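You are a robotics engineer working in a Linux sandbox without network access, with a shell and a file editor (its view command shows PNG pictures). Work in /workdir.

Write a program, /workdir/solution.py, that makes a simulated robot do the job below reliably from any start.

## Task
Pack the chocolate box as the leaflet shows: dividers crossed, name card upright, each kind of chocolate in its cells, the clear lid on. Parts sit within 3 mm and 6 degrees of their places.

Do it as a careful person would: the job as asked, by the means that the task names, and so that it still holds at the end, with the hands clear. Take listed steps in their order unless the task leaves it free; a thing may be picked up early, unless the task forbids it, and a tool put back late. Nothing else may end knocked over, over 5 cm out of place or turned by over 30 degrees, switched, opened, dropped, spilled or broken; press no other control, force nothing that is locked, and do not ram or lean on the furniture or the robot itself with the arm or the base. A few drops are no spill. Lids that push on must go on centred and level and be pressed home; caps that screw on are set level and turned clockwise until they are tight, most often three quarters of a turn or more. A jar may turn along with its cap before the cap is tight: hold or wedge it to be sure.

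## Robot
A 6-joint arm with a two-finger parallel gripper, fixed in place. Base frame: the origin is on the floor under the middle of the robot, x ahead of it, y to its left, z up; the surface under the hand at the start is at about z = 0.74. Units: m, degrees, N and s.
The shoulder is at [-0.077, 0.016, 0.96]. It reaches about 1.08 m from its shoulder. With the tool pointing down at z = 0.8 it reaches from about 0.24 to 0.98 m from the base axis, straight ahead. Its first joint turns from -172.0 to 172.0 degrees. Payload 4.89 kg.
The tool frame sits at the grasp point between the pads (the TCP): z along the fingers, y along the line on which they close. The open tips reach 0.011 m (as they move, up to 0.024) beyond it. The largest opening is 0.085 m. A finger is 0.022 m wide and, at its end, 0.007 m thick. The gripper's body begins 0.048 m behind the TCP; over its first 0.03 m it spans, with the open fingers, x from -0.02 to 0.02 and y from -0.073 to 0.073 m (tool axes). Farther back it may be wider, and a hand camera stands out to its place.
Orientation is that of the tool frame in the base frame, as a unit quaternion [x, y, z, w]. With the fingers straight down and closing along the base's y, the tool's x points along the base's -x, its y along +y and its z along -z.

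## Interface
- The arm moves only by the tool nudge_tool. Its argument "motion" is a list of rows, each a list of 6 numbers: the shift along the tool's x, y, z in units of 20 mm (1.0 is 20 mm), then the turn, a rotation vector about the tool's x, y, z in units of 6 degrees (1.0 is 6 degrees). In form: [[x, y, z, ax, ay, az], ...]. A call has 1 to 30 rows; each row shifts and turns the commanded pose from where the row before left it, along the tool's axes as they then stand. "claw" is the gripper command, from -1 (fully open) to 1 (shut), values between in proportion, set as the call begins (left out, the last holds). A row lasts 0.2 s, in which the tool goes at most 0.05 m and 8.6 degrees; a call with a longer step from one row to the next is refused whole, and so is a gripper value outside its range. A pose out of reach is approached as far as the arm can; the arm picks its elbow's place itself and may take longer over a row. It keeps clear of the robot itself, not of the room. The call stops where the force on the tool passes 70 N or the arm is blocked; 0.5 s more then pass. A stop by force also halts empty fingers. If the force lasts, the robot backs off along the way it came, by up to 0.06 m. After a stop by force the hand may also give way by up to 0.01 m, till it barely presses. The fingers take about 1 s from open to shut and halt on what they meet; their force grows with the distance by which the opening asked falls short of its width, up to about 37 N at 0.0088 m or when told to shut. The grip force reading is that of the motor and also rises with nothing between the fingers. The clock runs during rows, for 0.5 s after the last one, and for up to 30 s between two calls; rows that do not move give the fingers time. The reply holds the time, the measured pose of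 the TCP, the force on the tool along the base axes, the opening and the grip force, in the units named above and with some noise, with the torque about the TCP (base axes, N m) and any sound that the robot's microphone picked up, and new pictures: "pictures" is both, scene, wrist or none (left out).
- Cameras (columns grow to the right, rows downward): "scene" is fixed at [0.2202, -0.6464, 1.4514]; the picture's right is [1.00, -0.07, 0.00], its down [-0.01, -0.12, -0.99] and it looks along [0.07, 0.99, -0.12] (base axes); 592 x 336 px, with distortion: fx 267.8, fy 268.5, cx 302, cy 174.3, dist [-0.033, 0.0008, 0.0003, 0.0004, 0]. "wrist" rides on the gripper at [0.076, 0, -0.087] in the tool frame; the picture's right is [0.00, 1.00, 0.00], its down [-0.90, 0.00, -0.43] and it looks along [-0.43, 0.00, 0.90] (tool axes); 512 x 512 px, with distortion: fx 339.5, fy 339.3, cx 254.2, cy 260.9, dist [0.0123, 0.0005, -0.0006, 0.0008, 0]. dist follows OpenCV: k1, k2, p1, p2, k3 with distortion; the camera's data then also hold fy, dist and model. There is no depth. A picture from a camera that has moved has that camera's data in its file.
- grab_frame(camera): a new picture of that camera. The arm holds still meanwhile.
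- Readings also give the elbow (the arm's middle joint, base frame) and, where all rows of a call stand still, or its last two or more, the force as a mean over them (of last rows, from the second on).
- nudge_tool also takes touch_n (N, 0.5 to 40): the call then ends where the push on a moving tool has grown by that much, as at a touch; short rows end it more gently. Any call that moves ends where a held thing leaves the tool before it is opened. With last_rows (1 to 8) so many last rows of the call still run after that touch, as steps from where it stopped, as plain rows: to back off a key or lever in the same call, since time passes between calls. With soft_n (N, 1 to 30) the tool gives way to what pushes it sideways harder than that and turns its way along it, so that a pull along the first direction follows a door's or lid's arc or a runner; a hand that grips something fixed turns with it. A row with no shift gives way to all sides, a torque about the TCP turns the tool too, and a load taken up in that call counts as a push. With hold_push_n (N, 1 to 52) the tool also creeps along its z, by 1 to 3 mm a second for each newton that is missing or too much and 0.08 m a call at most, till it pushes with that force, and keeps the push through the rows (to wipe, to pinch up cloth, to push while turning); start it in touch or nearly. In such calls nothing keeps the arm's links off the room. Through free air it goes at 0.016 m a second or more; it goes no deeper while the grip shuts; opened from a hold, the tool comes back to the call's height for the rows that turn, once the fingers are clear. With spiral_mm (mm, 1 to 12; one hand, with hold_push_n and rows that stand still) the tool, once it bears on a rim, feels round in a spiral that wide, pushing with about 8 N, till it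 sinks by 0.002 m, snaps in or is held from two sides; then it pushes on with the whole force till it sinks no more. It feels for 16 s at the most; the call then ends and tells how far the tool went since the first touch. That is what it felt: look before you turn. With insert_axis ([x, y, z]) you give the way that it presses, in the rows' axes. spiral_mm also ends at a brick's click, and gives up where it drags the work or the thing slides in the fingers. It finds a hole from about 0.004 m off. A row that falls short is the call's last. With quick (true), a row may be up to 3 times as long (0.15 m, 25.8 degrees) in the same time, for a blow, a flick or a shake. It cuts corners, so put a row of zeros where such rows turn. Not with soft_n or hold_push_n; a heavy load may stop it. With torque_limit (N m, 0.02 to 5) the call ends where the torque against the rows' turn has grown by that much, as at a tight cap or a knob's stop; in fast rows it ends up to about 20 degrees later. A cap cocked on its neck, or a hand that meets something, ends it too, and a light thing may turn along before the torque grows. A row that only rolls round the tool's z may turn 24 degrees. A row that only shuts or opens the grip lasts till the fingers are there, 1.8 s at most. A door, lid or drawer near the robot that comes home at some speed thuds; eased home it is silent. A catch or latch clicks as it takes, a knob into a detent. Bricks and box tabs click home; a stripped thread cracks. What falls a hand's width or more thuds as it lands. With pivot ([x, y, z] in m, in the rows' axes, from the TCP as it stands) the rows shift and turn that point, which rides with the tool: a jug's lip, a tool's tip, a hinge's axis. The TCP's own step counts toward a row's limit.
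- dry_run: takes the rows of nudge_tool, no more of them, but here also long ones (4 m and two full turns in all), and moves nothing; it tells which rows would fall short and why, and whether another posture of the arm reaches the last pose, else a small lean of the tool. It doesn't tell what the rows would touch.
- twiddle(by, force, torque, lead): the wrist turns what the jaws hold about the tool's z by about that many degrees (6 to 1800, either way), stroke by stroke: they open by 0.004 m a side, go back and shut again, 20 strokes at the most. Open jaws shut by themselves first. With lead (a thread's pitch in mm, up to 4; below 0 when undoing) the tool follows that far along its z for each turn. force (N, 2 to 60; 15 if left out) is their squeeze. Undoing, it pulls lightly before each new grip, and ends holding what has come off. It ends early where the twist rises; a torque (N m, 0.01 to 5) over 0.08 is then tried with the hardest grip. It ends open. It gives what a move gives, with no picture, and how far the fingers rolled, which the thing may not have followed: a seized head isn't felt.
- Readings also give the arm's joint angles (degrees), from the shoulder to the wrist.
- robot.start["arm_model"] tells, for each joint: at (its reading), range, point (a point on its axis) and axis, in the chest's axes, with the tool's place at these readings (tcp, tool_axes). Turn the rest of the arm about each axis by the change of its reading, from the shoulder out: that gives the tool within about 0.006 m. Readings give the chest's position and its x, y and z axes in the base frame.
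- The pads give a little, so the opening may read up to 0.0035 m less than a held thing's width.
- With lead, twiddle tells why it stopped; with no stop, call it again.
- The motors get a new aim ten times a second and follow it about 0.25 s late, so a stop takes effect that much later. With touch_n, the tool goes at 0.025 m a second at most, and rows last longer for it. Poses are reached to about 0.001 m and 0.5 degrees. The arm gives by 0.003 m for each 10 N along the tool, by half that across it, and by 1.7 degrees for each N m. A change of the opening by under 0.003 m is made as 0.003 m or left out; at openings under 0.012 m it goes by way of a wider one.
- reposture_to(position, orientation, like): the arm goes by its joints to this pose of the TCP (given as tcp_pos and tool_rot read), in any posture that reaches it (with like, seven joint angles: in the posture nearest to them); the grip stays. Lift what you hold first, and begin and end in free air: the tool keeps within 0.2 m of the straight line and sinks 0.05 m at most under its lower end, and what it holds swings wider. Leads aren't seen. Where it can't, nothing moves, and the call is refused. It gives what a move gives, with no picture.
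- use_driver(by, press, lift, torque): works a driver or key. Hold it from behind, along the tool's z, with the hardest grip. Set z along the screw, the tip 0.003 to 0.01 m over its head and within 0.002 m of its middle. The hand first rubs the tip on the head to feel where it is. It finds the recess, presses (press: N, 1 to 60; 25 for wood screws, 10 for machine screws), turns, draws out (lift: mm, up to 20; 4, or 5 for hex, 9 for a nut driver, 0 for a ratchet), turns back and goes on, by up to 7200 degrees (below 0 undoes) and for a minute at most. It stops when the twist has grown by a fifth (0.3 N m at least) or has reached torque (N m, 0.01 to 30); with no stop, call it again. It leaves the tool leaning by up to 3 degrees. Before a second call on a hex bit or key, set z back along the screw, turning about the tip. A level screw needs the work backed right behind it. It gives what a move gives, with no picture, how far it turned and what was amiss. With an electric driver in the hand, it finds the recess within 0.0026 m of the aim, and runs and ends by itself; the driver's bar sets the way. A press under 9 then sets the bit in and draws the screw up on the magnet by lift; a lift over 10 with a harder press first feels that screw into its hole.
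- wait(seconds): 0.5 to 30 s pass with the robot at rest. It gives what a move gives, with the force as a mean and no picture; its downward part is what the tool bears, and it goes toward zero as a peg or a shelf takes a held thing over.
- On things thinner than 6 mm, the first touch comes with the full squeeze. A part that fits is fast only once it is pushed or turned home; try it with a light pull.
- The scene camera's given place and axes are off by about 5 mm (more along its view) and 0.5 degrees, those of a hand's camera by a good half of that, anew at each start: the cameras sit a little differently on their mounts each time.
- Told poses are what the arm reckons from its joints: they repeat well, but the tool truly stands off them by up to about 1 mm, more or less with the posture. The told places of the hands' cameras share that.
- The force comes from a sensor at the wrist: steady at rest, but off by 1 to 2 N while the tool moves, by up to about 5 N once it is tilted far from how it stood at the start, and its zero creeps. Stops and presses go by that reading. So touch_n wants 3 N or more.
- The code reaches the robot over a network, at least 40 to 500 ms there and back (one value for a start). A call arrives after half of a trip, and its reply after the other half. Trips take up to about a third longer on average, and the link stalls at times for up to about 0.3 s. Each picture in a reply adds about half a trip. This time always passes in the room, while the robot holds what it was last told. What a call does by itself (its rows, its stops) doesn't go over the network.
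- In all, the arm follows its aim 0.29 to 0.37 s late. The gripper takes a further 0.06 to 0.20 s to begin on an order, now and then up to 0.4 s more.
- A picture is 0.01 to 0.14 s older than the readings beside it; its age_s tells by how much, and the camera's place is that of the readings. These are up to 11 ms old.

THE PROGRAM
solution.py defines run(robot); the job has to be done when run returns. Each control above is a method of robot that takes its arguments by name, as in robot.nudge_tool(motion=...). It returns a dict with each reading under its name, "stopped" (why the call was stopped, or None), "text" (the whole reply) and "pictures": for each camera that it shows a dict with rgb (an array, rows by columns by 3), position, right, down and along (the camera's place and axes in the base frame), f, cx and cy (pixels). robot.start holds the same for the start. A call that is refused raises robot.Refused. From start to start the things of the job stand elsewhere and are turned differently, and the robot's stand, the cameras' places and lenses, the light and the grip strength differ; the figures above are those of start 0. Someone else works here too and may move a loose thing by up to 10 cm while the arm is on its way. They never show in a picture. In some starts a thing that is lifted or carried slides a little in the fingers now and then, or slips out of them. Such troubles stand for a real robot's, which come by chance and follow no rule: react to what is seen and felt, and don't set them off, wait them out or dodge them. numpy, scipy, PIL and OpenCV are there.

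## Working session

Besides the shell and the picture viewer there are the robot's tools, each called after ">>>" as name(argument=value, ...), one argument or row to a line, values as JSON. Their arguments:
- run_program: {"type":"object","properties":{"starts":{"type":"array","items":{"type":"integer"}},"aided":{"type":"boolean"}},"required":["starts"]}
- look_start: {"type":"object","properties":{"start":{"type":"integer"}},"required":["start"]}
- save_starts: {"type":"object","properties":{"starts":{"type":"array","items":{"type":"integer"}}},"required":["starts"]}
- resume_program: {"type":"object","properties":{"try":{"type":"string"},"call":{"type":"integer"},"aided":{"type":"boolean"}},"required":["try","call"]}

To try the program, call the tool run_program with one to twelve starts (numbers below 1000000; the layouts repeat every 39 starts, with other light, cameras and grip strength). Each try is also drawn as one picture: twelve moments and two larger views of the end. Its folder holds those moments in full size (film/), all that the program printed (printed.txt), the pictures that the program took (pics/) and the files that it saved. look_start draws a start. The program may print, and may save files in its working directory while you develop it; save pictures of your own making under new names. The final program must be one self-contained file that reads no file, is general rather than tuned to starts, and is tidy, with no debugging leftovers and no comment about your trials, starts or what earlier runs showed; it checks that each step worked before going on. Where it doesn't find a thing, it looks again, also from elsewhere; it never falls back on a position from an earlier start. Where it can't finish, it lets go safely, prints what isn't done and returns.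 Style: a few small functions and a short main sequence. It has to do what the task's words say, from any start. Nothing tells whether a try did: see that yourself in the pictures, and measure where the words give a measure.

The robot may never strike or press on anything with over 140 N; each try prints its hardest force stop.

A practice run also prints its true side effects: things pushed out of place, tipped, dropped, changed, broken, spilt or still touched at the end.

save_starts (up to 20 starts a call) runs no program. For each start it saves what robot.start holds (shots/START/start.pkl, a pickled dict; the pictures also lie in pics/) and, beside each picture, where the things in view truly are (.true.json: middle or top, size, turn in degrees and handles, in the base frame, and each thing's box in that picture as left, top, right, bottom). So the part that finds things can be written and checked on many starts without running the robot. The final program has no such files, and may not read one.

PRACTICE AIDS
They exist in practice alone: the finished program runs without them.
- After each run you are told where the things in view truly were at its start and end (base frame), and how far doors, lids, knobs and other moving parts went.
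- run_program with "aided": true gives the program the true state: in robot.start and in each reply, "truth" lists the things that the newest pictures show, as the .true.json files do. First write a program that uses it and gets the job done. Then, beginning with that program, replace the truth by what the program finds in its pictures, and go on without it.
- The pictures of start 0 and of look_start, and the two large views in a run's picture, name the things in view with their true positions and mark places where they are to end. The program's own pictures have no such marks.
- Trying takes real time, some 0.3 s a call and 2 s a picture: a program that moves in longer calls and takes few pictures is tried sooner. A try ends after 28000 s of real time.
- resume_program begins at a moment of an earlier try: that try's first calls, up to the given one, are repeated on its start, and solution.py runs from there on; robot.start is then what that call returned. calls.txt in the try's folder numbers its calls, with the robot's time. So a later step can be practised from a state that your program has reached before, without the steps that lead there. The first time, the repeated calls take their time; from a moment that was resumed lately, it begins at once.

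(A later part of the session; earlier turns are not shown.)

```bash
cd /workdir && cat src/b_find.py src/c_parts.py src/d_sweets.py
```

```text
# ---------------------------------------------------------------- box, rack and lid

BOX = [block((88.5, 72.5, 0), (88.5, 72.5, 5.3)), block((83.7, 67.7, 0), (83.7, 67.7, 22.7))]
RACK = [block((45, 97, 0), (45, 97, 14))]
LOOP = np.array([(x, side * y, z) for x, y, *heights in ((5, 4.7, 37, 46.6), (26, 11, 37, 54), (34, 10, 40, 49))
                 for side in (-1, 1) for z in heights]) * MM
LID = [block((5, 72.3, 36.9), (5, 72.3, 37.2)), block((6, 7.5, 37), (6, 7.5, 51.5)), LOOP, LOOP * (-1, 1, 1)]


class Thing:
    """A large thing on the table, known by its colour and outline."""

    def __init__(self, name, shape, colour, edge, height):
        self.name, self.shape, self.colour, self.edge, self.height = name, shape, colour, edge, height
        self.pose, self.first, self.moved, self.screens, self.trail = None, None, 0.0, [], []

    def fit(self, views, guess, stray=0.01, reaches=(20, 10, 5, 3)):
        return fit_level(views, self.shape, self.edge, guess, stray, reaches=reaches, screens=self.screens)

    def track(self, view):
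        """Correct the pose a little from a close picture; tells whether the thing is still there."""
        frame, match = self.fit([view], self.pose, 0.0007, (6, 3, 3))
        if match > 0.6:
            self.pose = frame
        return match > 0.6

    def search(self, views):
        """The likeliest pose in these pictures, and how well it fits."""
        middle = np.mean([view.on_plane(view.lens[:2, 2], TABLE + self.height)[0] for view in views], 0)
        span = 0.6 if len(views) > 1 else min(1.25 * norm(middle - views[0].camera[:3, 3]), 0.6)
        turns = np.arange(-180, 180, 5) * DEG if self.pose is None else yaw_of(self.pose) + np.arange(-90, 90, 5) * DEG
        guess, score = Chart(views, self.colour, middle, span).best(self.shape, turns)
        guesses = [guess] + [guess @ level(0, 0, 0, np.pi / 2)] * (self.pose is None)
        frame, match = best_of(self.fit(views, each) for each in guesses)
        return frame, min(match, 1.6 * score)

    def update(self, views, least=0.55):
        """Follow the thing to where these pictures show it; tells whether they do."""
        found = [(None, 0) if self.pose is None else self.fit(views, self.pose, 0.003, (12, 6, 3, 3))]
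        if found[0][1] < 0.8:
            found.append(self.search(views))
        frame, match = best_of(found)
        if match >= least:
            self.moved = np.inf if self.pose is None else norm((frame - self.pose)[:3, 3])
            self.pose = frame
        return match >= least


def look_about(hand):
    """Pictures all round from where the hand is."""
    place = np.r_[hand.aim[:2, 3], TABLE + 0.38]
    for turn in (0, 55, 105, -55, -105):
        hand.travel(within_reach(tool_pose(place, bearing(place) + turn * DEG, -22 * DEG)))
        yield hand.look()


def close_view(hand, thing):
    view = hand.look_at(thing.pose[:3, 3], 0.25)
    if not thing.update([view]):
        raise Trouble(f"the {thing.name} is not where it seemed to be")
    return view


def seek(hand, thing):
    """Look where a thing was last seen, then from higher up, then all round; returns a picture of it."""
    for height in (0.25, 0.42) if thing.pose is not None else ():
        view = hand.look_at(thing.pose[:3, 3], height)
        if thing.update([view]):
            return view if height < 0.3 and thing.moved < 0.02 else close_view(hand, thing)
    sightings = []
    for view in look_about(hand):
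        frame, match = thing.search([view])
        if norm(frame[:2, 3]) < 1.1:
            sightings.append((match, frame[:3, 3]))
            if match > 0.7:
                break
    for _, place in sorted(sightings, key=lambda each: -each[0])[:3]:
        if thing.update([hand.look_at(place, 0.42)]):
            return close_view(hand, thing)
    raise Trouble(f"the {thing.name} is not to be seen")


def survey(hand, middle, number):
    """Pictures of the table round a place, from other standpoints each time."""
    views, (farther, aside) = [], ((0, 0), (0.04, 9), (-0.07, -9), (0.04, -15), (-0.07, 15))[number % 5]
    for radius, lean, turns in ((0.53, 7, (26, 0, -28)), (0.75, -12, (-26, -4, 20))):
        for way in bearing(middle) + (np.array(turns) + aside) * DEG:
            hand.travel(tool_pose(put(level(*AXIS[:2], TABLE, way), (radius + farther, 0, 0.36)), way, lean * DEG))
            views.append(hand.look())
    return views


def front_score(views, box):
    """How much more gold lettering the front wall shows than the back wall."""
    x, z = np.meshgrid(np.linspace(-0.03, 0.03, 60), np.linspace(0.009, 0.019, 8))
    scores = []
    for side in (-1, 1):
        view = max(views, key=lambda each: side * put(inv(box), each.camera[:3, 3])[1])
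        red, yellow, _ = tones(view.sample(view.pixels(put(box, np.stack([x, x * 0 + side * 0.0677, z], -1)))))
        scores.append(np.percentile(yellow - red, 85))
    return scores[0] - scores[1]


def calibrate(hand, box):
    """Look at the box from four sides, to learn how the camera sits and which wall is the front."""
    seek(hand, box)
    views = []
    for quarter, height, slant, aside in ((0, 0.19, 20, 0.03), (1, 0.24, 34, -0.05), (2, 0.3, 8, 0.08), (3, 0.22, 34, 0)):
        heading = yaw_of(box.pose) + quarter * np.pi / 2
        middle = bearing(box.pose[:3, 3]) - 11 * DEG
        heading = middle + np.clip(wrap(heading - middle), -150 * DEG, 150 * DEG)
        place = put(level(*box.pose[:3, 3], heading), (0, aside, 0))
        views.append(hand.look_at(place, height, heading, slant * DEG))

    def place(numbers, view):
        view.mount = pose(numbers[3:6], numbers[6:])
        return box.pose @ level(numbers[0], numbers[1], 0, numbers[2])

    spread = [0.01, 0.01, 0.1] + [0.003] * 3 + [0.35 * DEG] * 3
    numbers, _ = fit(views, box.shape, box.edge, place, spread, (20, 10, 5, 3, 3), box.screens)
    frame = [place(numbers, view) for view in views][0]
    matches = [fit([view], box.shape, box.edge, lambda *_: frame, [1], (3,), box.screens)[1] for view in views]
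    front = front_score(views, frame)
    if min(matches) < 0.6 or abs(front) < 0.05:
        raise Trouble("the pictures of the box disagree")
    hand.mount, box.pose = views[0].mount, frame @ level(0, 0, 0, 0 if front > 0 else np.pi)
# ---------------------------------------------------------------- dividers and card

FLOOR = 0.005
THICKNESS = (0.001, 0.0045)
CARD_SCREEN = block((81, 3, 10), (81, 5, 34))
SIDESTEPS = ((0, 0), (0, 0.8), (0, -0.8), (1.2, 0), (-1.2, 0), (0, 1.6), (0, -1.6), (1.2, 0.8), (-1.2, -0.8),
             (1.2, -0.8), (-1.2, 0.8), (2.4, 0), (-2.4, 0))


class Part:
    """A divider or the card: its frame is at the middle of its lower edge, with x along it.

    `marks` are its notches, or the berries printed on the card; `trail` is where it was last carried.
    """

    def __init__(self, name, length, height, marks, slot, place):
        self.name, self.length, self.height = name, length * MM, height * MM
        self.is_card, self.marks = name == "name card", np.array(marks) * MM
        self.colour, self.edge = (paper, ivory) if self.is_card else (gold, gold)
        self.shape = [block((length / 2 - 3, 1.5, 0), (length / 2, 1.5, 4), (length / 2, 1.5, height))]
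        self.middle = pose((0, 0, self.height / 2))
        self.slot = level(0, slot * MM, 0.008)
        self.place = level(place[0] * MM, place[1] * MM, FLOOR, place[2] * DEG)
        self.trail, self.fitted = [], False


def make_parts():
    long = ("long divider", 159, 16, [(x, 0, 12.5) for x in (-40, 0, 40)])
    short = ("short divider", 118, 16, [(x, 0, 3.5) for x in (-20, 20)])
    card = ("name card", 158, 32, [(x, 0, 22.5) for x in (-63.5, 63.5)])
    return [Part(*long, -80, (0, 16, 0)), Part(*long, -48, (0, -24, 0)), Part(*short, -16, (0, -4, 90)),
            Part(*short, 16, (-40, -4, 90)), Part(*short, 48, (40, -4, 90)), Part(*card, 80, (0, 62.3, 0))]


def ways_home(part, box, hold):
    """The tool's poses that put a held part in its place, the easiest first."""
    turns = [0] if part.is_card else [0, np.pi]
    return sorted((box @ part.place @ level(0, 0, 0, turn) @ inv(hold) for turn in turns), key=roll_of)


def choose_hold(part, frame, box):
    """How to hold a part so that both its slot in the rack and its place are within reach."""
    options = []
    for lean in np.array([0, -8, 8, -16, 16, -24, 24]) * DEG:
        for turn in (0, np.pi):
            hold = holding(part.height - 0.008 + 0.008 * abs(np.sin(lean)), turn, lean)
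            ends = [raised(frame @ inv(hold), 0.04), ways_home(part, box, hold)[0]]
            if all(map(reachable, ends)):
                options.append((20 * abs(lean) + max(map(roll_of, ends)), hold))
    if not options:
        raise Trouble(f"the {part.name} is out of reach")
    return min(options, key=lambda each: each[0])[1]


def fit_hold(view, part, hold):
    """How a part sits between the fingers, and how well that fits the picture."""
    spread = (0.006, 0.0005, 0.004, 0.4 * DEG)
    (x, y, _, yaw), match = fit([view], part.shape, part.edge, lambda n, _: view.tool @ hold @ level(*n), spread, (24, 4, 3))
    return hold @ level(x, y, 0, yaw), match


def fit_slot(view, part, frame):
    """Where a part stands in the rack, in whose slots it may lean."""
    def leaning(angle):
        turn = pose((0, 0, 0.008), (angle, 0, 0)) @ pose((0, 0, -0.008))
        return fit_level([view], [put(turn, part.shape[0])], part.edge, frame)

    return best_of(leaning(angle * DEG) for angle in (0, -4, 4, -8, 8))


def take_part(hand, scene, part, frame):
    """Lift a standing part by its upper edge; returns its pose in the tool's frame."""
    hold = choose_hold(part, frame, scene.box.pose)
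    part.trail = [frame[:3, 3]]
    hand.grip(0.018)
    for height in (0.04, 0.022):
        hand.travel(raised(frame @ inv(hold), height))
        frame, match = fit_slot(hand.look(), part, frame)
        if match < 0.5:
            raise Trouble(f"the {part.name} is not where it stood")
    if hand.lower(frame @ inv(hold), 6, 0.004) > 0.003:
        raise Trouble(f"the fingers met something at the {part.name}")
    hand.take(part.name, *THICKNESS)
    hold[[0, 2], 3] = (inv(hand.pose) @ frame)[[0, 2], 3]
    part.trail = hand.trail
    scene.note_taken()
    hand.rise(0.03)
    return hold


def hover(hand, box, goal):
    """Go to a pose given in the box's frame, following the box if it has moved; returns a picture from there."""
    for _ in range(3):
        hand.travel(within_reach(box.pose @ goal))
        view = hand.look()
        if box.track(view):
            return view
        seek(hand, box)
    raise Trouble("the box is hard to see")


def press_home(hand, part, box):
    """Press on a part's upper edge with the shut fingers."""
    hand.grip(0)
    tool = box.pose @ part.place @ inv(holding(part.height, 0, 0))
    tool = min((tool, tool @ level(0, 0, 0, np.pi)), key=roll_of)
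    hand.travel(raised(tool, 0.015))
    high = hand.lower(raised(tool, -0.002), 6, 0.0015) - 0.002
    hand.rise(0.03)
    if high > 0.002:
        raise Trouble(f"the {part.name} stands too high")


def insert(hand, part, box, hold):
    """Lower a held part into its slots, trying a little to the sides if it meets something."""
    for along, across in SIDESTEPS:
        view = hover(hand, box, raised(inv(box.pose) @ ways_home(part, box.pose, hold)[0], 0.026))
        hold, match = fit_hold(view, part, hold)
        if match < 0.4:
            raise Trouble(f"the {part.name} has turned in the fingers")
        home = ways_home(part, box.pose, hold @ level(along * MM, across * MM, 0))[0]
        hand.move(raised(home, 0.02), step=0.004)
        high = hand.lower(raised(home, -0.003), 6, 0.0015) - 0.003
        if high < 0.005:
            hand.let_go()
            return press_home(hand, part, box) if high > 0.0012 else None
        hand.move(raised(home, 0.026), step=0.006)
    raise Trouble(f"the {part.name} does not go into its slots")


def in_place(view, part, box):
    """Whether a picture shows the part's upper edge where it belongs."""
    half, top = part.length / 2 / MM, part.height / MM
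    upper, rest = block((half, 1.5, top - 6), (half, 1.5, top)), block((half + 6, 1.5, 0), (half + 6, 1.5, top - 3))
    shift, match = fit([view], [upper], part.edge, lambda n, _: box.pose @ part.place @ level(*n), (0.002, MM, MM), (5, 3), [rest])
    dbg('PLACE', part.name, r3(shift), round(match, 2))
    return match > 0.65 and norm(shift * (0.4, 1, 1)) < 0.003


def fit_part(hand, scene, part):
    hand.grip(0.085)
    seek(hand, scene.rack)
    frame = recover(hand, scene, part) if part.trail else scene.rack.pose @ part.slot
    insert(hand, part, scene.box, take_part(hand, scene, part, frame))
    hand.grip(0.085)
    if not in_place(seek(hand, scene.box), part, scene.box):
        raise Trouble(f"the {part.name} is not in its place")
    part.fitted = True
# ---------------------------------------------------------------- chocolates: seeing them

SLAB = 0.01
MIDDLE = pose((0, 0, 0.0105))


class Kind:
    """A kind of chocolate: its frame is at the middle of its base, and its sides are `straight` so far up.

    Its `colours` tell it from the table, along its outline, and from the box. `trim` is the colour and
    radius of its decoration, `top` the colour and shape by which it is checked in a cell.
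    """

    def __init__(self, name, colours, body, straight, trim, top):
        self.name, self.shape, self.trim, self.top = f"{name} chocolate", [body], trim, top
        self.colour, self.edge, self.boxed = colours
        self.square = len(body) < 20
        self.size, self.straight = 2 * body[:, 0].max(), straight * MM

    def spun(self, frame):
        """The poses in which it fills the same space."""
        return [frame @ level(0, 0, 0, turn * DEG) for turn in range(0, 360, 90 if self.square else 15)]


DARK = Kind("dark", (black, sombre, sooty), turned((13.3, 0), (13.4, 19.3), (12.2, 20.7)), 19.5,
            (berry, 7), (berry, turned((7, 21), (6.5, 24), (3, 27))))
MILK = Kind("milk", (brown, brown, tawny), block((12.4, 12.4, 0), (12.5, 12.5, 19.8), (11, 11, 21)), 19.5,
            (gold, 5), (gold, turned((5, 22), (4.3, 24.5))))
PINK = Kind("pink", (rosy, rosy, rosy), turned((13.4, 0), (13.6, 15), (8.5, 24.2)), 15,
            None, (rosy, turned((13.6, 14), (13.6, 15), (8.5, 24.2))))
WHITE = Kind("white", (cream, cream, pale), turned((13.4, 0), (13.5, 20), (12.8, 20.7)), 19.5,
             (berry, 8.7), (pale, turned((13.5, 15), (13.5, 20), (12.8, 20.7))))
KINDS = (DARK, MILK, PINK, WHITE)
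PATTERN = [[DARK, WHITE, MILK, PINK], [MILK, DARK, DARK, MILK], [PINK, MILK, WHITE, DARK]]


class Cell:
    """A chocolate's place in the box; the rows are counted from the back."""

    def __init__(self, row, column):
        self.kind, self.filled = PATTERN[row][column], False
        self.place = level(-0.06 + 0.04 * column, 0.036 - 0.04 * row, FLOOR)


class Spot:
    """Where a loose chocolate seems to be, and how clearly it shows."""

    def __init__(self, kind, place, score):
        self.kind, self.place, self.score = kind, place, score


def covers(thing, place, half_sides):
    return thing.pose is not None and (np.abs(put(inv(thing.pose), place)[:2]) < np.array(half_sides) * MM).all()


def spot_chocolates(views, middle, span):
    """Small patches of a chocolate's colour on a plain ground, the clearest first."""
    middle = np.r_[middle[:2], TABLE + 0.017]
    chart = Chart(views, plain, middle, span, 0.002)
    large = cv2.dilate(cv2.erode(1 - cv2.blur(chart.share, (5, 5)), disc(10)), disc(14))
    ground = ramp(chart.around(0.02, 0.032), 0.25, 0.55) * (1 - large)
    peaks, spots = [], []
    for kind in KINDS:
        chart = Chart(views, kind.colour, middle, span, 0.002)
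        share = chart.around(0, 0.012)
        score = (share - 1.5 * chart.around(0.021, 0.028)) * ground
        for at in map(tuple, np.argwhere((score > 0.2) & (score == cv2.dilate(score, disc(9))))):
            peaks.append((score[at] + share[at], Spot(kind, chart.points[at], score[at])))
    for _, spot in sorted(peaks, key=lambda each: -each[0]):
        if all(norm(spot.place - other.place) > 0.02 for other in spots):
            spots.append(spot)
    return spots


def trim_score(views, kind, frame):
    """From -1 to 1: whether the decoration shows wherever this pose turns the top to a camera."""
    if kind.trim is None:
        return 0.0
    colour, radius = kind.trim
    points, scores = put(frame, turned(*[(radius * part, 21.5) for part in (0.27, 0.6, 0.92)])), []
    for view in views:
        sight = view.camera[:3, 3] - points[0]
        share = np.percentile(colour(*tones(view.sample(view.pixels(points)[None]))), 85)
        scores.append(ramp(frame[:3, 2] @ sight / norm(sight), 0.05, 0.3) * (2 * share - 1))
    return np.mean(scores)


def lowest(kind, frame):
    return put(frame, kind.shape[0])[:, 2].min()


def fit_chocolate(views, kind, guess, tipping=0.0, reaches=(14, 8, 4, 3)):
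    """A chocolate's pose near a guess, and how well it fits; `tipping` is how far its tilt may stray."""
    def place(numbers, _=None):
        return guess @ MIDDLE @ pose(numbers[:3], numbers[3:]) @ inv(MIDDLE)

    spread = [0.008] * 3 + [tipping + 1e-6] * 2 + [0.3 if kind.square else 1e-6]
    numbers, match = fit(views, kind.shape, kind.edge, place, spread, reaches)
    frame = place(numbers)
    afloat = np.abs(lowest(kind, frame) - TABLE - np.array([0, SLAB])).min()
    return frame, match + 0.2 * trim_score(views, kind, frame) - 0.3 * ramp(afloat, 0.002, 0.006)


def lie_of(views, kind, place):
    """How the chocolate at about this place stands or lies, and how well that fits."""
    def guesses(tilt, turns):
        return [level(*place[:2], TABLE + 0.017, turn * DEG) @ pose(turn=(0, tilt * DEG, 0)) @ inv(MIDDLE) for turn in turns]

    upright = best_of(fit_chocolate(views, kind, each) for each in guesses(0, (0, 30, 60) if kind.square else (0,)))
    if upright[1] > 0.95:
        return upright
    tipped = guesses(25, range(0, 360, 60)) + guesses(100, range(0, 360, 30)) + guesses(180, (0, 45))
    frame, match = best_of(fit_chocolate(views, kind, each, 0.3) for each in tipped)
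    if tilt_of(frame) < 14 * DEG or match < upright[1] + 0.05:
        return upright
    if not kind.square:
        frame = frame @ level(0, 0, 0, np.arctan2(frame[2, 1], frame[2, 0]))
    return frame, match
```

```bash
cd /workdir && cat src/e_scene.py src/g_lid.py src/h_fallen.py src/zdev.py
```

```text
# ---------------------------------------------------------------- what is on the table

class Scene:
    def __init__(self, start):
        self.parts = make_parts()
        self.cells = [Cell(row, column) for row in range(3) for column in range(4)]
        self.box = Thing("box", BOX, maroon, crimson, 0.015)
        self.rack = Thing("rack", RACK, warm, warm, 0.016)
        self.lid = Thing("lid", LID, crimson, crimson, 0.04)
        self.loose, self.visited, self.tried, self.on_table = [], [], [], [start]
        self.surveys, self.table, self.front = 0, None, None
        self.note_taken()

    def note_taken(self):
        """Bring the looks of the rack and the box up to date when a part has moved over."""
        left, card = [part for part in self.parts if not part.trail], self.parts[-1]
        self.rack.shape = RACK + [put(each.slot, each.shape[0]) for each in left if not each.is_card]
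        self.rack.screens = [put(card.slot, CARD_SCREEN)] * bool(left)
        self.box.screens = [put(card.place, CARD_SCREEN)] * (not left)

    def survey(self, hand):
        """Look over the whole table for the rack, the lid, the chocolates and free room."""
        hand.grip(0.085)
        views = survey(hand, self.box.pose[:3, 3], self.surveys)
        self.surveys += 1
        if self.front is None:
            self.find_front(hand, views)
        self.table = Chart(views, bare, self.box.pose[:3, 3], 0.5, 0.005)
        self.note(views, self.box.pose[:3, 3], 0.62, 0.62)
        self.on_table += [spot.place for spot in self.loose if spot.score > 0.7]

    def find_front(self, hand, views):
        """Find the rack and the lid; the lid lies square to the table, on the line behind which the leaflets stand."""
        for thing in (self.lid, self.rack):
            frame, match = thing.search(views)
            thing.pose = frame if match > 0.3 else None
            seek(hand, thing)
            self.on_table += list(put(thing.pose, block((45, 70, 0))))
        self.lid.first, lid = self.lid.pose, self.lid.pose[:3, 3]
        back = sum((lid - other)[:2] / norm((lid - other)[:2]) for other in (AXIS, self.box.pose[:3, 3]))
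        self.front = inv(max((self.lid.pose @ level(0, 0, 0, turn * np.pi / 2) for turn in range(4)),
                             key=lambda frame: frame[:2, 1] @ back))

    def note(self, views, middle, span, well_seen):
        """Bring the list of loose chocolates up to date from pictures of a place."""
        taken = ((self.box, (92, 76)), (self.rack, (50, 102)), (self.lid, (92, 76)))
        self.loose = [spot for spot in self.loose if norm((spot.place - middle)[:2]) > well_seen]
        for spot in spot_chocolates(views, middle, span):
            spot.score *= ramp(put(self.front, spot.place)[1], 0.08, 0.02)
            known = any(norm(spot.place - other.place) < 0.02 for other in self.loose)
            hidden = any(covers(thing, spot.place, size) for thing, size in taken)
            if spot.score > 0.15 and norm((spot.place - AXIS)[:2]) < 1.15 and not known and not hidden:
                self.loose.append(spot)

    def likeliest(self, kind):
        """The most promising spot of a kind and its promise, which falls with each visit to it."""
        promises = [(spot, spot.score * 0.7 ** self.visits(spot.place)) for spot in self.loose if spot.kind is kind]
        return best_of(promises + [(None, 0)])

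    def visits(self, place):
        return sum(norm(place - other) < 0.025 for other in self.visited)

    def repeats(self, tool):
        """How often much the same grip has been tried."""
        return sum(norm((tool - other)[:3, 3]) < 0.008 and abs(tool[:3, 1] @ other[:3, 1]) > 0.93
                   and tool[:3, 2] @ other[:3, 2] > 0.98 for other in self.tried)

    def standing(self):
        """The parts that are known to stand in the rack or in the box, with their poses."""
        return ([(part, self.rack.pose @ part.slot) for part in self.parts if not part.trail]
                + [(part, self.box.pose @ part.place) for part in self.parts if part.fitted])

    def solids(self, place):
        """What the hand may meet on its way to a place: (pose, half length, half width, rounding, height) in mm."""
        box, lid = self.box.pose, self.lid.pose
        solids = [(self.rack.pose, 45, 97, 0, 14), (lid, 88, 72, 0, 37), (lid, 34, 11, 0, 54), (box, 88, 72, 0, 5)]
        solids += [(box @ level(x * MM, y * MM, 0), length, width, 0, 22.7)
                   for x, y, length, width in ((80, 0, 4, 68), (-80, 0, 4, 68), (0, 66, 84, 2), (0, -63, 84, 5))]
        solids += [(frame, part.length / 2 / MM, 3, 0, part.height / MM) for part, frame in self.standing()]
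        small = [(box @ cell.place, *((12.5, 12.5, 0) if cell.kind.square else (0, 0, 13.5)), 25)
                 for cell in self.cells if cell.filled]
        small += [(level(*spot.place[:2], TABLE), 0, 0, 18, 37) for spot in self.loose if spot.score > 0.3]
        solids += [solid for solid in small if norm((solid[0][:3, 3] - place)[:2]) > 0.018]
        above_cells = self.parts[-1].fitted and covers(self.box, place, (84, 68))
        return [solid for solid in solids if not above_cells or solid[0][2, 3] + solid[-1] * MM > TABLE + 0.023]

    def clearance(self, points, place):
        """How far each point is from the things round a place."""
        gaps = []
        for frame, length, width, rounding, height in self.solids(place):
            local = put(inv(frame), points) / MM
            beyond = np.abs(local[..., :2]) - (length, width)
            aside = norm(np.maximum(beyond, 0), axis=-1) + np.minimum(beyond.max(-1), 0) - rounding
            gaps.append(np.maximum(aside, local[..., 2] - height))
        return np.min(gaps, 0) * MM

    def overhang(self, points, place):
        """How far each point reaches behind the work, where the leaflets stand."""
        local = put(self.front, points)
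        return np.maximum(local[..., 1] - 0.25 * local[..., 2] - max(put(self.front, place)[1] + 0.035, -0.03), 0)

    def easiest(self, frames, hold, width, load=None):
        """Of the tool's poses that have a held thing at one of these frames: the one with most room, and its merit."""
        tools = [frame @ inv(hold) for frame in frames]
        tools = [tool for tool in tools if tool[2, 2] < -np.cos(48.5 * DEG) and abs(tool[2, 1]) < 0.55 and reachable(tool)]
        if not tools:
            return None, -np.inf
        place = put(frames[0], MIDDLE[:3, 3])
        shape = hand_points(width) if load is None else np.vstack([hand_points(width), put(hold, load)])
        points = np.array([put(tool, shape) for tool in tools])
        room = (np.minimum(self.clearance(points, place).min(1), 0.006 if load is None else 0.03)
                - 0.3 * self.overhang(points, place).max(1) - np.maximum(TABLE - points[..., 2].min(1), 0))
        merits = [gap / MM - 0.5 * roll_of(tool) - 10 * abs(tool[2, 1]) - 2 * self.repeats(tool) for tool, gap in zip(tools, room)]
        return best_of(zip(tools, merits))

    def free_place(self, near):
        """A bare patch of table amid the things on it, well within reach."""
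        share = self.table.around(0, 0.05) + self.table.around(0.05, 0.11)
        places = self.table.points.reshape(-1, 3)
        amid = Delaunay(np.array(self.on_table)[:, :2]).find_simplex(places[:, :2]) >= 0
        merit = (share.ravel() + 12 * np.minimum(self.clearance(places - (0, 0, 1), AXIS), 0.09)
                 - 3 * np.maximum(np.abs(norm((places - AXIS)[:, :2], axis=1) - 0.56) - 0.1, 0)
                 - 0.2 * norm(places - near, axis=1) - 5 * np.maximum(put(self.front, places)[:, 1] + 0.2, 0))
        return places[amid][merit[amid].argmax()]

    def clear_patch(self, hand, near):
        """A free place, chosen again after a look at it."""
        place = self.free_place(near)
        self.note([hand.look_at(place, 0.33)], place, 0.18, 0.1)
        return self.free_place(place)
# ---------------------------------------------------------------- the lid

LID_HOMES = [level(0, 0, 0.005, turn) for turn in (0, np.pi)]


def plan_lid(scene):
    """The best grip on the lid's bow, by its knot or by its ends: (hold, width)."""
    options = []
    for turn, width in ((0, 0.016), (np.pi, 0.016), (np.pi / 2, 0.068), (-np.pi / 2, 0.068)):
        for lean in np.arange(-32, 33, 8) * DEG:
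            hold = holding(0.039 + 0.011 * abs(np.sin(lean)), turn, lean, width)
            tool = raised(scene.lid.pose @ inv(hold), 0.03)
            end = min((raised(scene.box.pose @ home @ inv(hold), 0.03) for home in LID_HOMES), key=roll_of)
            overhang = scene.overhang(put(tool, hand_points(width)), scene.lid.pose[:3, 3]).max()
            if reachable(tool) and reachable(end):
                options.append(((hold, width), -12 * abs(lean) - 40 * overhang - 20 * width - 0.5 * max(map(roll_of, (tool, end)))))
    if not options:
        raise Trouble("the lid is out of reach")
    return best_of(options)[0]


def take_lid(hand, scene):
    """Lift the lid by its bow; returns its pose in the tool's frame."""
    lid = scene.lid
    hold, width = plan_lid(scene)
    hand.grip(width + 0.012)
    for height in (0.06, 0.025):
        hand.travel(within_reach(raised(lid.pose @ inv(hold), height)))
        lid.pose, match = lid.fit([hand.look()], lid.pose, 0.002, (10, 5, 3))
        if match < 0.5:
            raise Trouble("the lid has moved")
    if hand.lower(lid.pose @ inv(hold), 5) > 0.005:
        raise Trouble("the fingers met something at the lid")
    hand.take("lid's bow", width - 0.005, width + 0.005)
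    lid.trail, hold = hand.trail, inv(hand.pose) @ lid.pose
    hand.rise(0.05)
    view = hand.look()
    return inv(view.tool) @ lid.fit([view], view.tool @ hold, 0.002, (10, 5, 3))[0]


def put_lid_on(hand, scene, hold):
    """Lower the lid over the box, trying a little to the sides if it meets a wall, and press it home."""
    box = scene.box
    home = min((box.pose @ each for each in LID_HOMES), key=lambda each: roll_of(each @ inv(hold)))
    hand.travel(within_reach(raised(home @ inv(hold), 0.045)))
    seen, match = box.fit([hand.look()], box.pose, 0.0007, (6, 3, 3))
    if match < 0.45 or norm((seen - box.pose)[:3, 3]) > 0.005:
        raise Trouble("the box has moved")
    for x, y in ((0, 0), (1.5, 0), (-1.5, 0), (0, 1.5), (0, -1.5)):
        tool = home @ level(x * MM, y * MM, 0) @ inv(hold)
        hand.move(raised(tool, 0.034), step=0.005)
        if hand.lower(raised(tool, -0.003), 6, 0.002) < 0.009:
            hand.press(20)
            return hand.let_go(0.012)
        hand.move(raised(tool, 0.034), step=0.005)
    raise Trouble("the lid does not go down")


def lid_is_on(hand, scene):
    """Whether the ribbon lies level and square over the box, at the height of a lid that is home."""
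    hand.grip(0.085)
    home = scene.box.pose @ LID_HOMES[0]
    place = raised(home, 0.04)[:3, 3]
    views = [hand.look_at(place, 0.2, bearing(place) + turn * DEG, 32 * DEG) for turn in (-70, 0, 70)]
    frame, match = fit_free(views, LID, scarlet, home)
    misses = put(inv(home) @ frame, LID[0]) - LID[0]
    dbg('LIDON', round(match, 2), r3(misses[:4]), tilt_of(frame) / DEG)
    return match > 0.55 and np.abs(misses[:, 2]).max() < 0.002 and np.abs(misses[:, :2]).max() < 0.005


def recover_lid(hand, scene):
    """Find the lid after a failed try; if it lies on the box or against it, put it back where it was at first."""
    lid = scene.lid
    guesses = [raised(tipped(roll), height) for height in (0, 0.025) for roll in (0, -12, 12)]
    lid.pose, _ = find_fallen(hand, scene, lid, (scarlet, scarlet, 0.05), [LID], guesses)
    if lid.pose[2, 3] > TABLE + 0.003:
        hold = take_lid(hand, scene)
        ends = [raised(lid.first, 0) @ turn @ inv(hold) for turn in (np.eye(4), level(0, 0, 0, np.pi))]
        hand.set_down(min(ends, key=roll_of), 0.008)
        lid.pose = lid.first
    lid.pose, lid.trail = level(*lid.pose[:2, 3], TABLE, yaw_of(lid.pose)), []


def close_box(hand, scene):
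    if scene.lid.trail:
        recover_lid(hand, scene)
    pack_chocolates(hand, scene)
    seek(hand, scene.lid)
    put_lid_on(hand, scene, take_lid(hand, scene))
    if not lid_is_on(hand, scene):
        raise Trouble("the lid is not on")
# ---------------------------------------------------------------- what has slipped out of the fingers

def tipped(angle):
    return pose(turn=(angle * DEG, 0, 0))


def masked(view, scene):
    """The picture with the standing parts hidden, so that they are not mistaken for a fallen one."""
    view.hidden |= view.covered([put(frame, part.shape[0]) for part, frame in scene.standing()], np.eye(4), 4)
    return view


def sightings(hand, scene, thing, colour, footprints, height):
    """Level poses near a thing's trail in which its colour fills one of these footprints, the clearest first."""
    ends = np.linspace(thing.trail[0], thing.trail[-1], 9) * (1, 1, 0) + (0, 0, TABLE + height)
    turn = (0, 40, -40)[len(scene.visited) % 3] * DEG
    views = [masked(hand.look_at(place, 0.34, bearing(place) + side * 0.4 + turn), scene) for side, place in zip((-1, 0, 1), ends[::4])]
    charts = [Chart([view], colour, ends[4], 0.2 + norm(ends[0] - ends[4]), 0.002) for view in views]
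    points = charts[0].points
    weight = ramp(norm(points[..., None, :] - ends, axis=-1).min(-1), 0.2, 0.08) * ramp(put(scene.front, points)[..., 1], 0.1, 0.05)
    for _ in range(4):
        frame, _ = best_of(chart.best(shape, np.arange(0, 180, 4) * DEG, weight) for chart in charts for shape in footprints)
        yield frame
        weight = weight * (norm(put(inv(frame), points)[..., :2] * (0.3, 1), axis=-1) > 0.02)


def find_fallen(hand, scene, thing, colour, footprints, guesses):
    """The pose of a thing that may lie any way, and the pictures that show it; `guesses` are relative to a sighting."""
    hand.grip(0.085)
    scene.visited.append(thing.trail[-1])
    for sighting in sightings(hand, scene, thing, colour[0], footprints, colour[2]):
        place = raised(sighting, colour[2])[:3, 3]
        views = [masked(hand.look_at(place, 0.21, bearing(place) + turn * DEG, slant * DEG), scene)
                 for turn, slant in ((-70, 30), (0, 36), (0, 8), (70, 30))]
        frame, match = best_of(fit_free(views, thing.shape, colour[1], sighting @ guess) for guess in guesses)
        if match > 0.55:
            return frame, views
    raise Trouble(f"the {thing.name} is not to be seen")


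def fit_free(views, shape, colour, guess):
    """A thing's pose near a guess, turning about the middle of its corners, and how well it fits."""
    middle = pose(np.vstack(shape).mean(0))

    def place(numbers, _=None):
        return guess @ middle @ pose(numbers[:3], numbers[3:]) @ inv(middle)

    numbers, match = fit(views, shape, colour, place, (0.015, 0.01, 0.01, 0.3, 0.1, 0.1), (24, 14, 8, 4, 3))
    seen = np.mean([view.shows(view.pixels(put(place(numbers), np.vstack(shape) * along))) for view in views
                    for along in np.linspace((0, 1, 1), (1, 1, 1), 6)])
    sunk = TABLE - put(place(numbers), np.vstack(shape))[:, 2].min()
    return place(numbers), match * ramp(seen, 0.1, 0.5) - 0.3 * ramp(sunk, 0.002, 0.006)


def mark_score(views, part, frame):
    """How well the pictures show a part's notches or berries where this pose has them."""
    points = put(frame, part.marks[:, None] + np.linspace(-2, 2, 9)[:, None] * (MM, 0, 0))
    total = 0
    for view in views:
        sight = put(inv(frame), view.camera[:3, 3])
        shown = tones(view.sample(view.pixels(points)))
        marked = berry(*shown).mean(1) if part.is_card else 1 - gold(*shown).min(1)
        weight = ramp(abs(sight[1]) / norm(sight), 0.15, 0.7) * view.shows(view.pixels(points[:, 4]))
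        total += np.mean(weight * (marked - 0.3))
    return total


def lies_flat(frame):
    return abs(frame[2, 1]) > np.cos(18 * DEG) * np.hypot(frame[2, 1], frame[2, 2])


def find_part(hand, scene, part):
    """How a part stands or lies that is no longer in its slot."""
    footprints = [part.shape, [put(tipped(90) @ inv(part.middle), part.shape[0])]]
    guesses = [pose((0, 0, height)) @ tipped(roll) @ inv(part.middle) for height in (0.006, 0.022) for roll in range(0, 180, 30)]
    frame, views = find_fallen(hand, scene, part, (part.colour, part.edge, 0.012), footprints, guesses)
    dbg('MIDDLE', P(frame @ part.middle))
    if lies_flat(frame):
        frame = raised(frame @ part.middle @ tipped(np.arctan(frame[2, 2] / frame[2, 1]) / DEG) @ inv(part.middle), -0.0015)
    ways = [frame, frame @ part.middle @ tipped(180) @ inv(part.middle)]
    dbg('MARKS', [(round(mark_score(views, part, way), 2), round(way[2, 2], 2)) for way in ways])
    return max(ways, key=lambda way: mark_score(views, part, way) + 0.1 * way[2, 2])


def grips_on(part):
    """Grips by a part's faces or edges: the fingertips' frame with z toward the tool, opening, skews and cost."""
    end = part.length / 2
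    for x in [0] + [side * off for side in (-1, 1) for off in (0.015, 0.03, end - 0.02, end - 0.004)]:
        for side in (0, 180):
            start, cost = pose((x, 0, part.height / 2)) @ tipped(side), 10 * abs(x) + 2 * bool(x)
            yield start @ pose((0, 0, part.height / 2 - 0.007)), 0.019, (0, -15, 15, -30, 30), cost
            for slack in (0.005, 0.011):
                yield start @ tipped(90) @ pose((0, 0, -0.001)), part.height + slack, (0,), cost + 5.5 - 150 * slack


def plan_rescue(scene, part, frame):
    """The best grip on a part as it lies: (tool, hold, opening), merit."""
    options = []
    for grip, opening, skews, cost in grips_on(part):
        for skew, turn, lean in product(skews, (0, np.pi), (0, -14)):
            hold = holding(0.011 * abs(np.sin(lean * DEG)), turn, lean * DEG, opening) @ inv(grip)
            tool, merit = scene.easiest([frame @ grip @ tipped(skew) @ inv(grip)], hold, opening)
            options.append(((tool, hold, opening), merit - cost - abs(skew) / 7 - abs(lean) / 2))
    return best_of(options)


def spine(part):
    return np.linspace(-0.5, 0.5, 12)[:, None] * (part.length, 0, 0) + (0, 0, part.height / 2)


def drag_clear(hand, scene, part, frame):
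    """Press on a part that lies flat beside something, and draw it away from that."""
    line = put(frame, spine(part))
    middle = level(*line.mean(0) + (0, 0, 0.0015), yaw_of(frame))
    spots = [middle @ level(x * MM, y * MM, 0, turn) for x in (0, -15, 15) for y in (0, -5, 5) for turn in (0, np.pi)]
    tool, _ = scene.easiest(spots, holding(0, 0, 0, 0), 0)
    if tool is None:
        raise Trouble(f"the {part.name} is out of reach")
    shifts = [level(0, 0, 0, turn * DEG)[:3, 0] * 0.03 for turn in range(0, 360, 20)]
    above = line + (0, 0, 0.012)
    shift = max(shifts, key=lambda each: sum(scene.clearance(above + each * way, AXIS).min() for way in (0.2, 0.6, 1)))
    scene.tried.append(tool)
    hand.grip(0)
    hand.travel(raised(tool, 0.025))
    hand.lower(raised(tool, -0.005), step=0.002)
    hand.move(pose(shift) @ hand.aim, step=0.003, hold_push_n=4)
    hand.rise(0.03)
    part.trail = [line.mean(0) + shift]


def topple(hand, part, hold, place):
    """Turn a grip by the edges into one by the faces; returns the new hold.

    With the tool pointing a little upward and the fingers eased, the part falls flat onto the lower finger.
    """
    side = -np.sign(hold[1, 2])
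    way = bearing(place)
    upright = tool_pose(put(level(*AXIS[:2], TABLE, way), (0.5, 0, 0.25)), way - side * np.pi / 2)
    hand.travel(upright)
    hand.swivel(upright @ tipped(112 * side))
    hand.grip(hand.width + 0.006)
    hand.grip(0)
    hand.swivel(upright)
    if hand.width < 0.001:
        raise Slip("it slipped out of the fingers")
    hand.held = hand.width
    return pose((0, 0, finger_reach(0.003) - 0.002)) @ tipped(90 * side) @ pose(turn=rotation_between(np.eye(4), hold))


def set_up(hand, scene, part, frame):
    """Take a part as it lies and set it on a free patch: on its lower edge if that can be, else flat."""
    patch = scene.clear_patch(hand, frame[:3, 3])
    (tool, hold, opening), _ = plan_rescue(scene, part, frame)
    if tool is None:
        raise Trouble(f"the {part.name} is out of reach")
    scene.tried.append(tool)
    hand.grip(opening)
    hand.travel(within_reach(tool @ pose((0, 0, -0.03))))
    by_edges = opening > part.height + 0.004
    depth, widths = (0.004, (part.height - 0.002, part.height + 0.002)) if by_edges else (0.001, THICKNESS)
    if hand.lower(tool @ pose((0, 0, depth)), step=0.002) > 0.008:
        raise Trouble(f"the fingers met something at the {part.name}")
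    hand.take(part.name, *widths)
    part.trail = hand.trail
    hand.rise(0.03)
    if by_edges and abs(hold[0, 3]) < 0.006:
        hold = topple(hand, part, hold, patch)
    ends = []
    for roll, cost in ((0, 0), (-150, 40), (-90, 40), (90, 40), (-15, 50), (15, 50), (180, 60), (165, 60)):
        lying = raised(tipped(roll), -put(tipped(roll), part.shape[0])[:, 2].min())
        frames = [level(*patch[:2], TABLE, bearing(patch) + turn * DEG) @ lying for turn in range(-140, -39, 10)]
        end, merit = scene.easiest(frames + [each @ level(0, 0, 0, np.pi) for each in frames if roll], hold, 0.02, spine(part))
        ends.append((end, merit - cost))
    if best_of(ends)[0] is None:
        raise Trouble(f"the {part.name} cannot be set down")
    hand.set_down(best_of(ends)[0], 0.012)
    part.trail = [patch]


def recover(hand, scene, part):
    """Find a part that has left its slot and set it on its lower edge if it has fallen; returns its pose."""
    for _ in range(5):
        frame = find_part(hand, scene, part)
        (_, hold, _), merit = plan_rescue(scene, part, frame)
        if tilt_of(frame) < 9 * DEG and abs(frame[2, 0]) < 0.02 and abs(hold[0, 3]) < 0.006:
            return level(*put(frame, (0, 0, 0.008)) - (0, 0, 0.008), yaw_of(frame))
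        (drag_clear if merit < -5 and abs(frame[2, 1]) > 0.8 else set_up)(hand, scene, part, frame)
    raise Trouble(f"the {part.name} will not stand")
import pickle, sys, time
_meta = []
def r3(x, k=1000, n=1): return np.round(np.array(x) * k, n).tolist()
def P(f): return f"{r3(f[:3,3])} yaw {yaw_of(f)/DEG:.2f} tilt {np.degrees(np.arccos(np.clip(f[2,2],-1,1))):.1f}"
_log = open('dev.txt', 'w')
def dbg(*a): print(*a, file=_log, flush=True)
_calls = [0]
class _Robot:
    def __init__(s, r): s.r = r; s.start = r.start; s.Refused = r.Refused
    def __getattr__(s, n):
        def f(**k):
            out = getattr(s.r, n)(**k); _calls[0] += 1
            if out.get('stopped') or 'touch_n' in k or 'claw' in k or 'hold_push_n' in k or 'sound' in out.get('text',''):
                dbg(f"   #{_calls[0]} {n} { {a:(round(b,3) if isinstance(b,float) else b) for a,b in k.items() if a!='motion'} } tcp {out.get('tcp_pos')} F {out.get('contact_force')} w {out.get('width')} g {out.get('grasp_force')} STOP {out.get('stopped')}", [l for l in out['text'].splitlines() if 'sound' in l])
            return out
        return f
_look = Hand.look
def _look2(self):
    v = _look(self); v.n = _calls[0]
    pic = {k: x for k, x in self.state['pictures']['wrist'].items() if k != 'rgb'}
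    _meta.append(dict(n=v.n, pic=pic, mount=self.mount, tool=v.tool, width=v.width, by=sys._getframe(1).f_code.co_name, truth=self.state.get('truth')))
    pickle.dump(_meta, open('meta.pkl', 'wb'))
    dbg(f"  look #{v.n} by {_meta[-1]['by']} t={self.state['time_s']}")
    return v
Hand.look = _look2
def _trace(name, owner=None):
    f = getattr(owner, name) if owner else globals()[name]
    def show(x):
        if isinstance(x, np.ndarray): return P(x) if x.shape == (4, 4) else str(r3(x, 1, 4))[:150] if x.ndim < 2 else '#'
        if isinstance(x, (tuple, list)): return '(' + ', '.join(show(y) for y in x[:14]) + ')'
        if isinstance(x, (float, np.floating)): return f'{x:.4f}'
        if hasattr(x, 'name'): return x.name + (' ' + P(x.pose) if getattr(x, 'pose', None) is not None else '')
        return str(x)[:60] if isinstance(x, (str, int, bool, np.bool_, type(None))) else '.'
    def g(*a, **k):
        t = time.process_time()
        try: out = f(*a, **k)
        except Trouble as e: dbg(f' {name} TROUBLE {e}'); raise
        dbg(f' {name}{show(a)} -> {show(out)} [{time.process_time()-t:.1f}s]'); return out
    if owner: setattr(owner, name, g)
    else: globals()[name] = g
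_run = run
def run(robot):
    for n in 'calibrate front_score seek fit_slot fit_hold insert take_part in_place inspect lie_of plan_direct plan_regrip pick_chocolate set_in_cell find_part find_fallen plan_rescue topple drag_clear set_up recover recover_lid put_lid_on review lift_out middle_of press_home lid_is_on plan_lid take_lid close_box free_hand fit_part move_aside'.split():
        if n in globals(): _trace(n)
    _trace('lower', Hand); _trace('track', Thing); _trace('fit', Thing)
    (globals().get('TEST') or _run)(_Robot(robot))
```

```bash
cd /workdir && cat build.py ed.py sh.sh crop.py dv.py tmp/drop.py tmp/d1.py; ls runs | tail -20
```

```text
import sys,glob
parts=[open(f).read().strip() for f in sorted(glob.glob('src/[a-y]_*.py'))]
text='\n\n\n'.join(parts)+'\n'
if len(sys.argv)>1 and sys.argv[1]!='final':
    text+='\n\n'+open('src/zdev.py').read()
    for f in sys.argv[1:]:
        if f!='dev': text+='\n\n'+open(f).read()
open('solution.py','w').write(text)
compile(text,'solution.py','exec'); print(len(text.splitlines()),'lines')
def sub(p,a,b,n=1):
    p='/workdir/src/'+p; s=open(p).read(); assert s.count(a)>=1,(p,a); open(p,'w').write(s.replace(a,b) if n==0 else s.replace(a,b,n))
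def redef(p,name,new):
    """replace a top-level def/class, or a method (name starts with '.')"""
    import re
    p='/workdir/src/'+p; s=open(p).read()
    if name[0]=='.': m=re.search(r'^    def %s\(.*?(?=\n\n    def |\n\n    @|\n\n\n|\n?\Z)'%name[1:],s,re.S|re.M)
    else: m=re.search(r'^(def|class) %s\b.*?(?=\n\n\n|\n?\Z)'%name,s,re.S|re.M)
    assert m,(p,name); a,b=m.span()
    if not new: a-=2 if name[0]=='.' else 3
    open(p,'w').write(s[:a]+new.strip('\n')+s[b:])
#!/bin/bash
# sh.sh RUN pattern nth before after width
f=$(ls -d runs/*$1)/dev.txt
grep -v "^ fit(\|^ seek\|^ track\|claw': -1.0\|free_hand\|^CELL.* 0\.[7-9][0-9]*$\|^CELL.* 1.0$" $f | sed 's/nudge_tool//; s/np.float64//g; s/; the commanded.*//; s/the force on the tool changed by as much as was asked/TOUCH/; s/ STOP None \[\]//; s/ \[[0-9.]*s\]$//' | awk '/look #/{l=l" "$2; next}{if(l)print "look"l; l=""; print}' > tmp/sh.txt
n=$(grep -n -- "$2" tmp/sh.txt | sed -n ${3:-1}p | cut -d: -f1)
a=$((n-${4:-5})); [ $a -lt 1 ] && a=1; sed -n $a,$((n+${5:-10}))p tmp/sh.txt | cut -c1-${6:-190}
# python crop.py RUN x y z half(m) cols n...   crops round a place
from dv import *
if os.path.exists("tmp/m.png"): os.remove("tmp/m.png")
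run=sys.argv[1]; p=np.array(list(map(float,sys.argv[2:5]))); half=float(sys.argv[5]); cols=int(sys.argv[6]); ims=[]
for n in map(int,sys.argv[7:]):
    v=V(run,n); c=v.pixels(p); r=half/norm(v.camera[:3,3]-p)*v.lens[0,0]; S=1500//cols if cols>3 else 420
    k=S/(2*r); im=cv2.warpAffine(v.bgr,np.array([[k,0,S/2-k*c[0]],[0,k,S/2-k*c[1]]]),(S,S),flags=cv2.INTER_CUBIC); ims.append(lab(v,im))
mont(ims,'tmp/m.png',cols,1)
import pickle,numpy as np,cv2,time,glob,sys,os
from mm import mont
from col import truth
for _f in sorted(glob.glob('/workdir/src/[a-x]_*.py')): exec(compile(open(_f).read(),_f,'exec'))
def r3(x, k=1000, n=1): return np.round(np.array(x) * k, n).tolist()
def P(f): return f"{r3(f[:3,3])} yaw {yaw_of(f)/DEG:.2f} tilt {np.degrees(np.arccos(np.clip(f[2,2],-1,1))):.1f}"
def rd(run):
    return run if os.path.isdir(run) else sorted(glob.glob(f'/workdir/runs/*{run}'))[-1]
def metas(run):
    M=pickle.load(open(rd(run)+'/meta.pkl','rb'))
    F=sorted(glob.glob(rd(run)+'/pics/*_wrist.png'),key=lambda f:int(os.path.basename(f).split('_')[0]))
    for m,f in zip(M,F[len(F)-len(M):]): m['file']=f
    return M
def V(run,m,mount=None):
    if isinstance(m,int): m=[x for x in metas(run) if x['n']==m][0]
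    rgb=cv2.imread(m['file'])[...,::-1]
    v=View(dict(m['pic'],rgb=rgb),m['mount'] if mount is None else mount,m['tool'],m['width']); v.bgr=rgb[...,::-1].copy(); v.n=m['n']; v.by=m['by']; return v
def draw(v,shape,frame,col=(0,255,0),k=1,im=None):
    im=cv2.resize(v.bgr,None,fx=k,fy=k,interpolation=cv2.INTER_CUBIC) if im is None else im
    pts,_=silhouette(v,shape,frame)
    for p in v.pixels(put(frame,pts)): cv2.circle(im,tuple(np.int32(np.round((p+.5)*k-.5))),0 if k<2 else 1,col,-1)
    return im
def lab(v,im=None):
    im=v.bgr.copy() if im is None else im; cv2.putText(im,f'{v.n} {v.by}',(4,16),0,.55,(0,255,255),1); return im
if __name__=='__main__':
    run=sys.argv[1]; ns=[int(x) for x in sys.argv[4:]] or [m['n'] for m in metas(run)]
    mont([lab(V(run,n)) for n in ns],'/workdir/tmp/m.png',int(sys.argv[2]),float(sys.argv[3]))
import random, inspect as _insp
DROP = dict(part=0, sweet=0, lid=0, stop=None, late=False)
_rng = random.Random()
_take, _send = Hand.take, Hand.send
def _take2(self, name, least, most):
    _take(self, name, least, most)
    if not hasattr(self, 'seeded'): _rng.seed(round(self.robot.start['tcp_pos'][0] * 1e4) + DROP.get('seed', 0) + int(self.robot.start['pictures']['wrist']['f'] * 100)); self.seeded = True; self.drops = {}
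    by = sys._getframe(1).f_code.co_name; what = 'sweet' if 'choc' in name else 'lid' if 'lid' in name else 'part'
    self.fuse = None
    first = by in ('take_part', 'pick_chocolate', 'take_lid') and not {f.function for f in _insp.stack(0)} & {'move_aside', 'recover_lid'}
    if first and not getattr(self, 'dropped_last', False) and _rng.random() < DROP[what]:
        self.fuse = _rng.uniform(*DROP.get('span', (0.1, 1.0))); self.dropped_last = True
    elif first: self.dropped_last = False
def _send2(self, poses, **o):
    if getattr(self, 'fuse', None) is not None and self.held and len(poses) > 2 and norm((poses[-1] - poses[0])[:2, 3]) > 0.03:
        k = max(1, int(self.fuse * (len(poses) - 1))); self.fuse = None
        _send(self, poses[:k + 1]); w = self.width
        if DROP.get('tip') and self.width < .006:
            a = _rng.uniform(-1, 1) * DROP['tip'] / 6 / 5; self.state = self.robot.nudge_tool(motion=[[0, 0, 0, a, 0, 0]] * 5); self.aim = self.pose
        dbg('DROP at', P(self.aim))
        self.robot.nudge_tool(motion=[STILL] * 3, claw=float(1 - (w + .012) / .0425)); self.state = self.robot.nudge_tool(motion=[STILL] * 5, claw=1.0)
        if k + 3 < len(poses) and not DROP.get('tip'): _send(self, poses[k:k + 3])
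        return None
    return _send(self, poses, **o)
Hand.take, Hand.send = _take2, _send2
def TEST(robot):
    if DROP['stop'] == 'parts':
        global pack_chocolates, close_box
        pack_chocolates = close_box = lambda *a: None
    _run(robot)
DROP.update(sweet=.3, lid=.5, span=(.5,1.0), seed=2)
027_start123
027_start124
027_start125
027_start126
028_start101
028_start102
028_start104
028_start105
028_start106
028_start107
028_start108
028_start109
028_start125
028_start126
029_start103
029_start110
029_start111
029_start117
029_start120
029_start124
```

```bash
cd /workdir && cat runs/029_start110/printed.txt | head -40; grep -n "DROP\|^ lift_out\|TROUBLE\|STRAY.* 0\.[4-9]\|STRAY.* 1\.0\|recover_lid\|LIDON" runs/029_start110/dev.txt | cut -c1-200
```

```text
Trying again: it slipped out of the fingers
Trying again: the milk chocolate is not between the fingers
Trying again: it slipped out of the fingers
Trying again: it slipped out of the fingers
Trying again: the milk chocolate is not between the fingers
Trying again: no white chocolate is where one seemed to be
Trying again: no milk chocolate is where one seemed to be
Trying again: it slipped out of the fingers
Trying again: it slipped out of the fingers
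Trying again: it slipped out of the fingers
The box is packed.
280:DROP at [364.6, 612.9, 855.0] yaw -95.83 tilt 180.0
283: set_in_cell TROUBLE it slipped out of the fingers
292:STRAY milk chocolate 0.66 [75.4, 14.5, 24.0]
303: lift_out TROUBLE the milk chocolate is not between the fingers
312:STRAY milk chocolate 0.64 [75.3, 13.8, 24.0]
325: lift_out(., ., milk chocolate, [0.362, 0.6083, 0.764]) -> None [1.3s]
372:DROP at [365.8, 618.4, 854.9] yaw -100.55 tilt 180.0
375: set_in_cell TROUBLE it slipped out of the fingers
385:STRAY pink chocolate 0.85 [51.5, 41.3, 24.0]
395: lift_out TROUBLE it slipped out of the fingers
414:STRAY pink chocolate 1.0 [60.5, 32.7, 24.0]
427: lift_out(., ., pink chocolate, [0.3506, 0.6204, 0.764]) -> None [1.2s]
434:STRAY white chocolate 0.86 [-23.5, 35.8, 24.0]
447: lift_out(., ., white chocolate, [0.2671, 0.6179, 0.764]) -> None [1.3s]
454:STRAY milk chocolate 0.61 [18.8, 38.7, 24.0]
465: lift_out TROUBLE the milk chocolate is not between the fingers
473:STRAY milk chocolate 0.58 [22.8, 38.5, 24.0]
486: lift_out(., ., milk chocolate, [0.3134, 0.6237, 0.764]) -> None [1.2s]
496: inspect TROUBLE no white chocolate is where one seemed to be
532: inspect TROUBLE no milk chocolate is where one seemed to be
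552:DROP at [391.3, 557.9, 855.0] yaw 178.51 tilt 180.0
555: set_in_cell TROUBLE it slipped out of the fingers
603:DROP at [413.2, 615.4, 855.0] yaw -99.93 tilt 180.0
606: set_in_cell TROUBLE it slipped out of the fingers
851:DROP at [372.8, 474.1, 855.0] yaw -117.56 tilt 180.0
854: set_in_cell TROUBLE it slipped out of the fingers
1025:LIDON 0.97 [[0.2, 0.4, 0.4], [0.8, 0.4, 0.6], [0.2, 0.4, 0.5], [0.8, 0.4, 0.7]] 0.3519433837355169
```

```bash
cd /workdir && cat runs/029_start120/printed.txt | head -60; grep -n "DROP\|^ lift_out\|STRAY.* 0\.[4-9]\|STRAY.* 1\.0\|recover_lid\|LIDON" runs/029_start120/dev.txt | cut -c1-200
```

```text
Trying again: it slipped out of the fingers
Trying again: it slipped out of the fingers
Trying again: it slipped out of the fingers
Trying again: no dark chocolate is to be seen
Trying again: no dark chocolate is to be seen
Trying again: no dark chocolate is where one seemed to be
Trying again: no dark chocolate is to be seen
Trying again: no dark chocolate is where one seemed to be
Trying again: no dark chocolate is to be seen
Trying again: no dark chocolate is to be seen
Trying again: no dark chocolate is where one seemed to be
Trying again: no dark chocolate is to be seen
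Trying again: no dark chocolate is where one seemed to be
Trying again: the box is not to be seen
Trying again: stopped in row 6: the arm was blocked (arm near the robot's body); the commanded pose is now the measured one
Trying again: the box is not to be seen
Trying again: the box is not where it seemed to be
Trying again: no dark chocolate is to be seen
Trying again: no dark chocolate is to be seen
Trying again: no dark chocolate is to be seen
Trying again: no dark chocolate is to be seen
Trying again: no dark chocolate is to be seen
Trying again: no dark chocolate is to be seen
Trying again: no dark chocolate is to be seen
Trying again: no dark chocolate is to be seen
Trying again: no dark chocolate is to be seen
Trying again: no dark chocolate is to be seen
Trying again: no dark chocolate is to be seen
Trying again: no dark chocolate is to be seen
Trying again: no dark chocolate is to be seen
Not done: chocolates, lid
307:DROP at [441.7, 497.2, 855.0] yaw -132.61 tilt 180.0
320:STRAY pink chocolate 1.0 [39.0, 11.8, 24.0]
333: lift_out(., ., pink chocolate, [0.4437, 0.5018, 0.764]) -> None [1.0s]
411:DROP at [489.0, 523.9, 855.0] yaw -141.28 tilt 180.0
625:DROP at [408.6, 344.2, 855.0] yaw -154.87 tilt 180.0
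```

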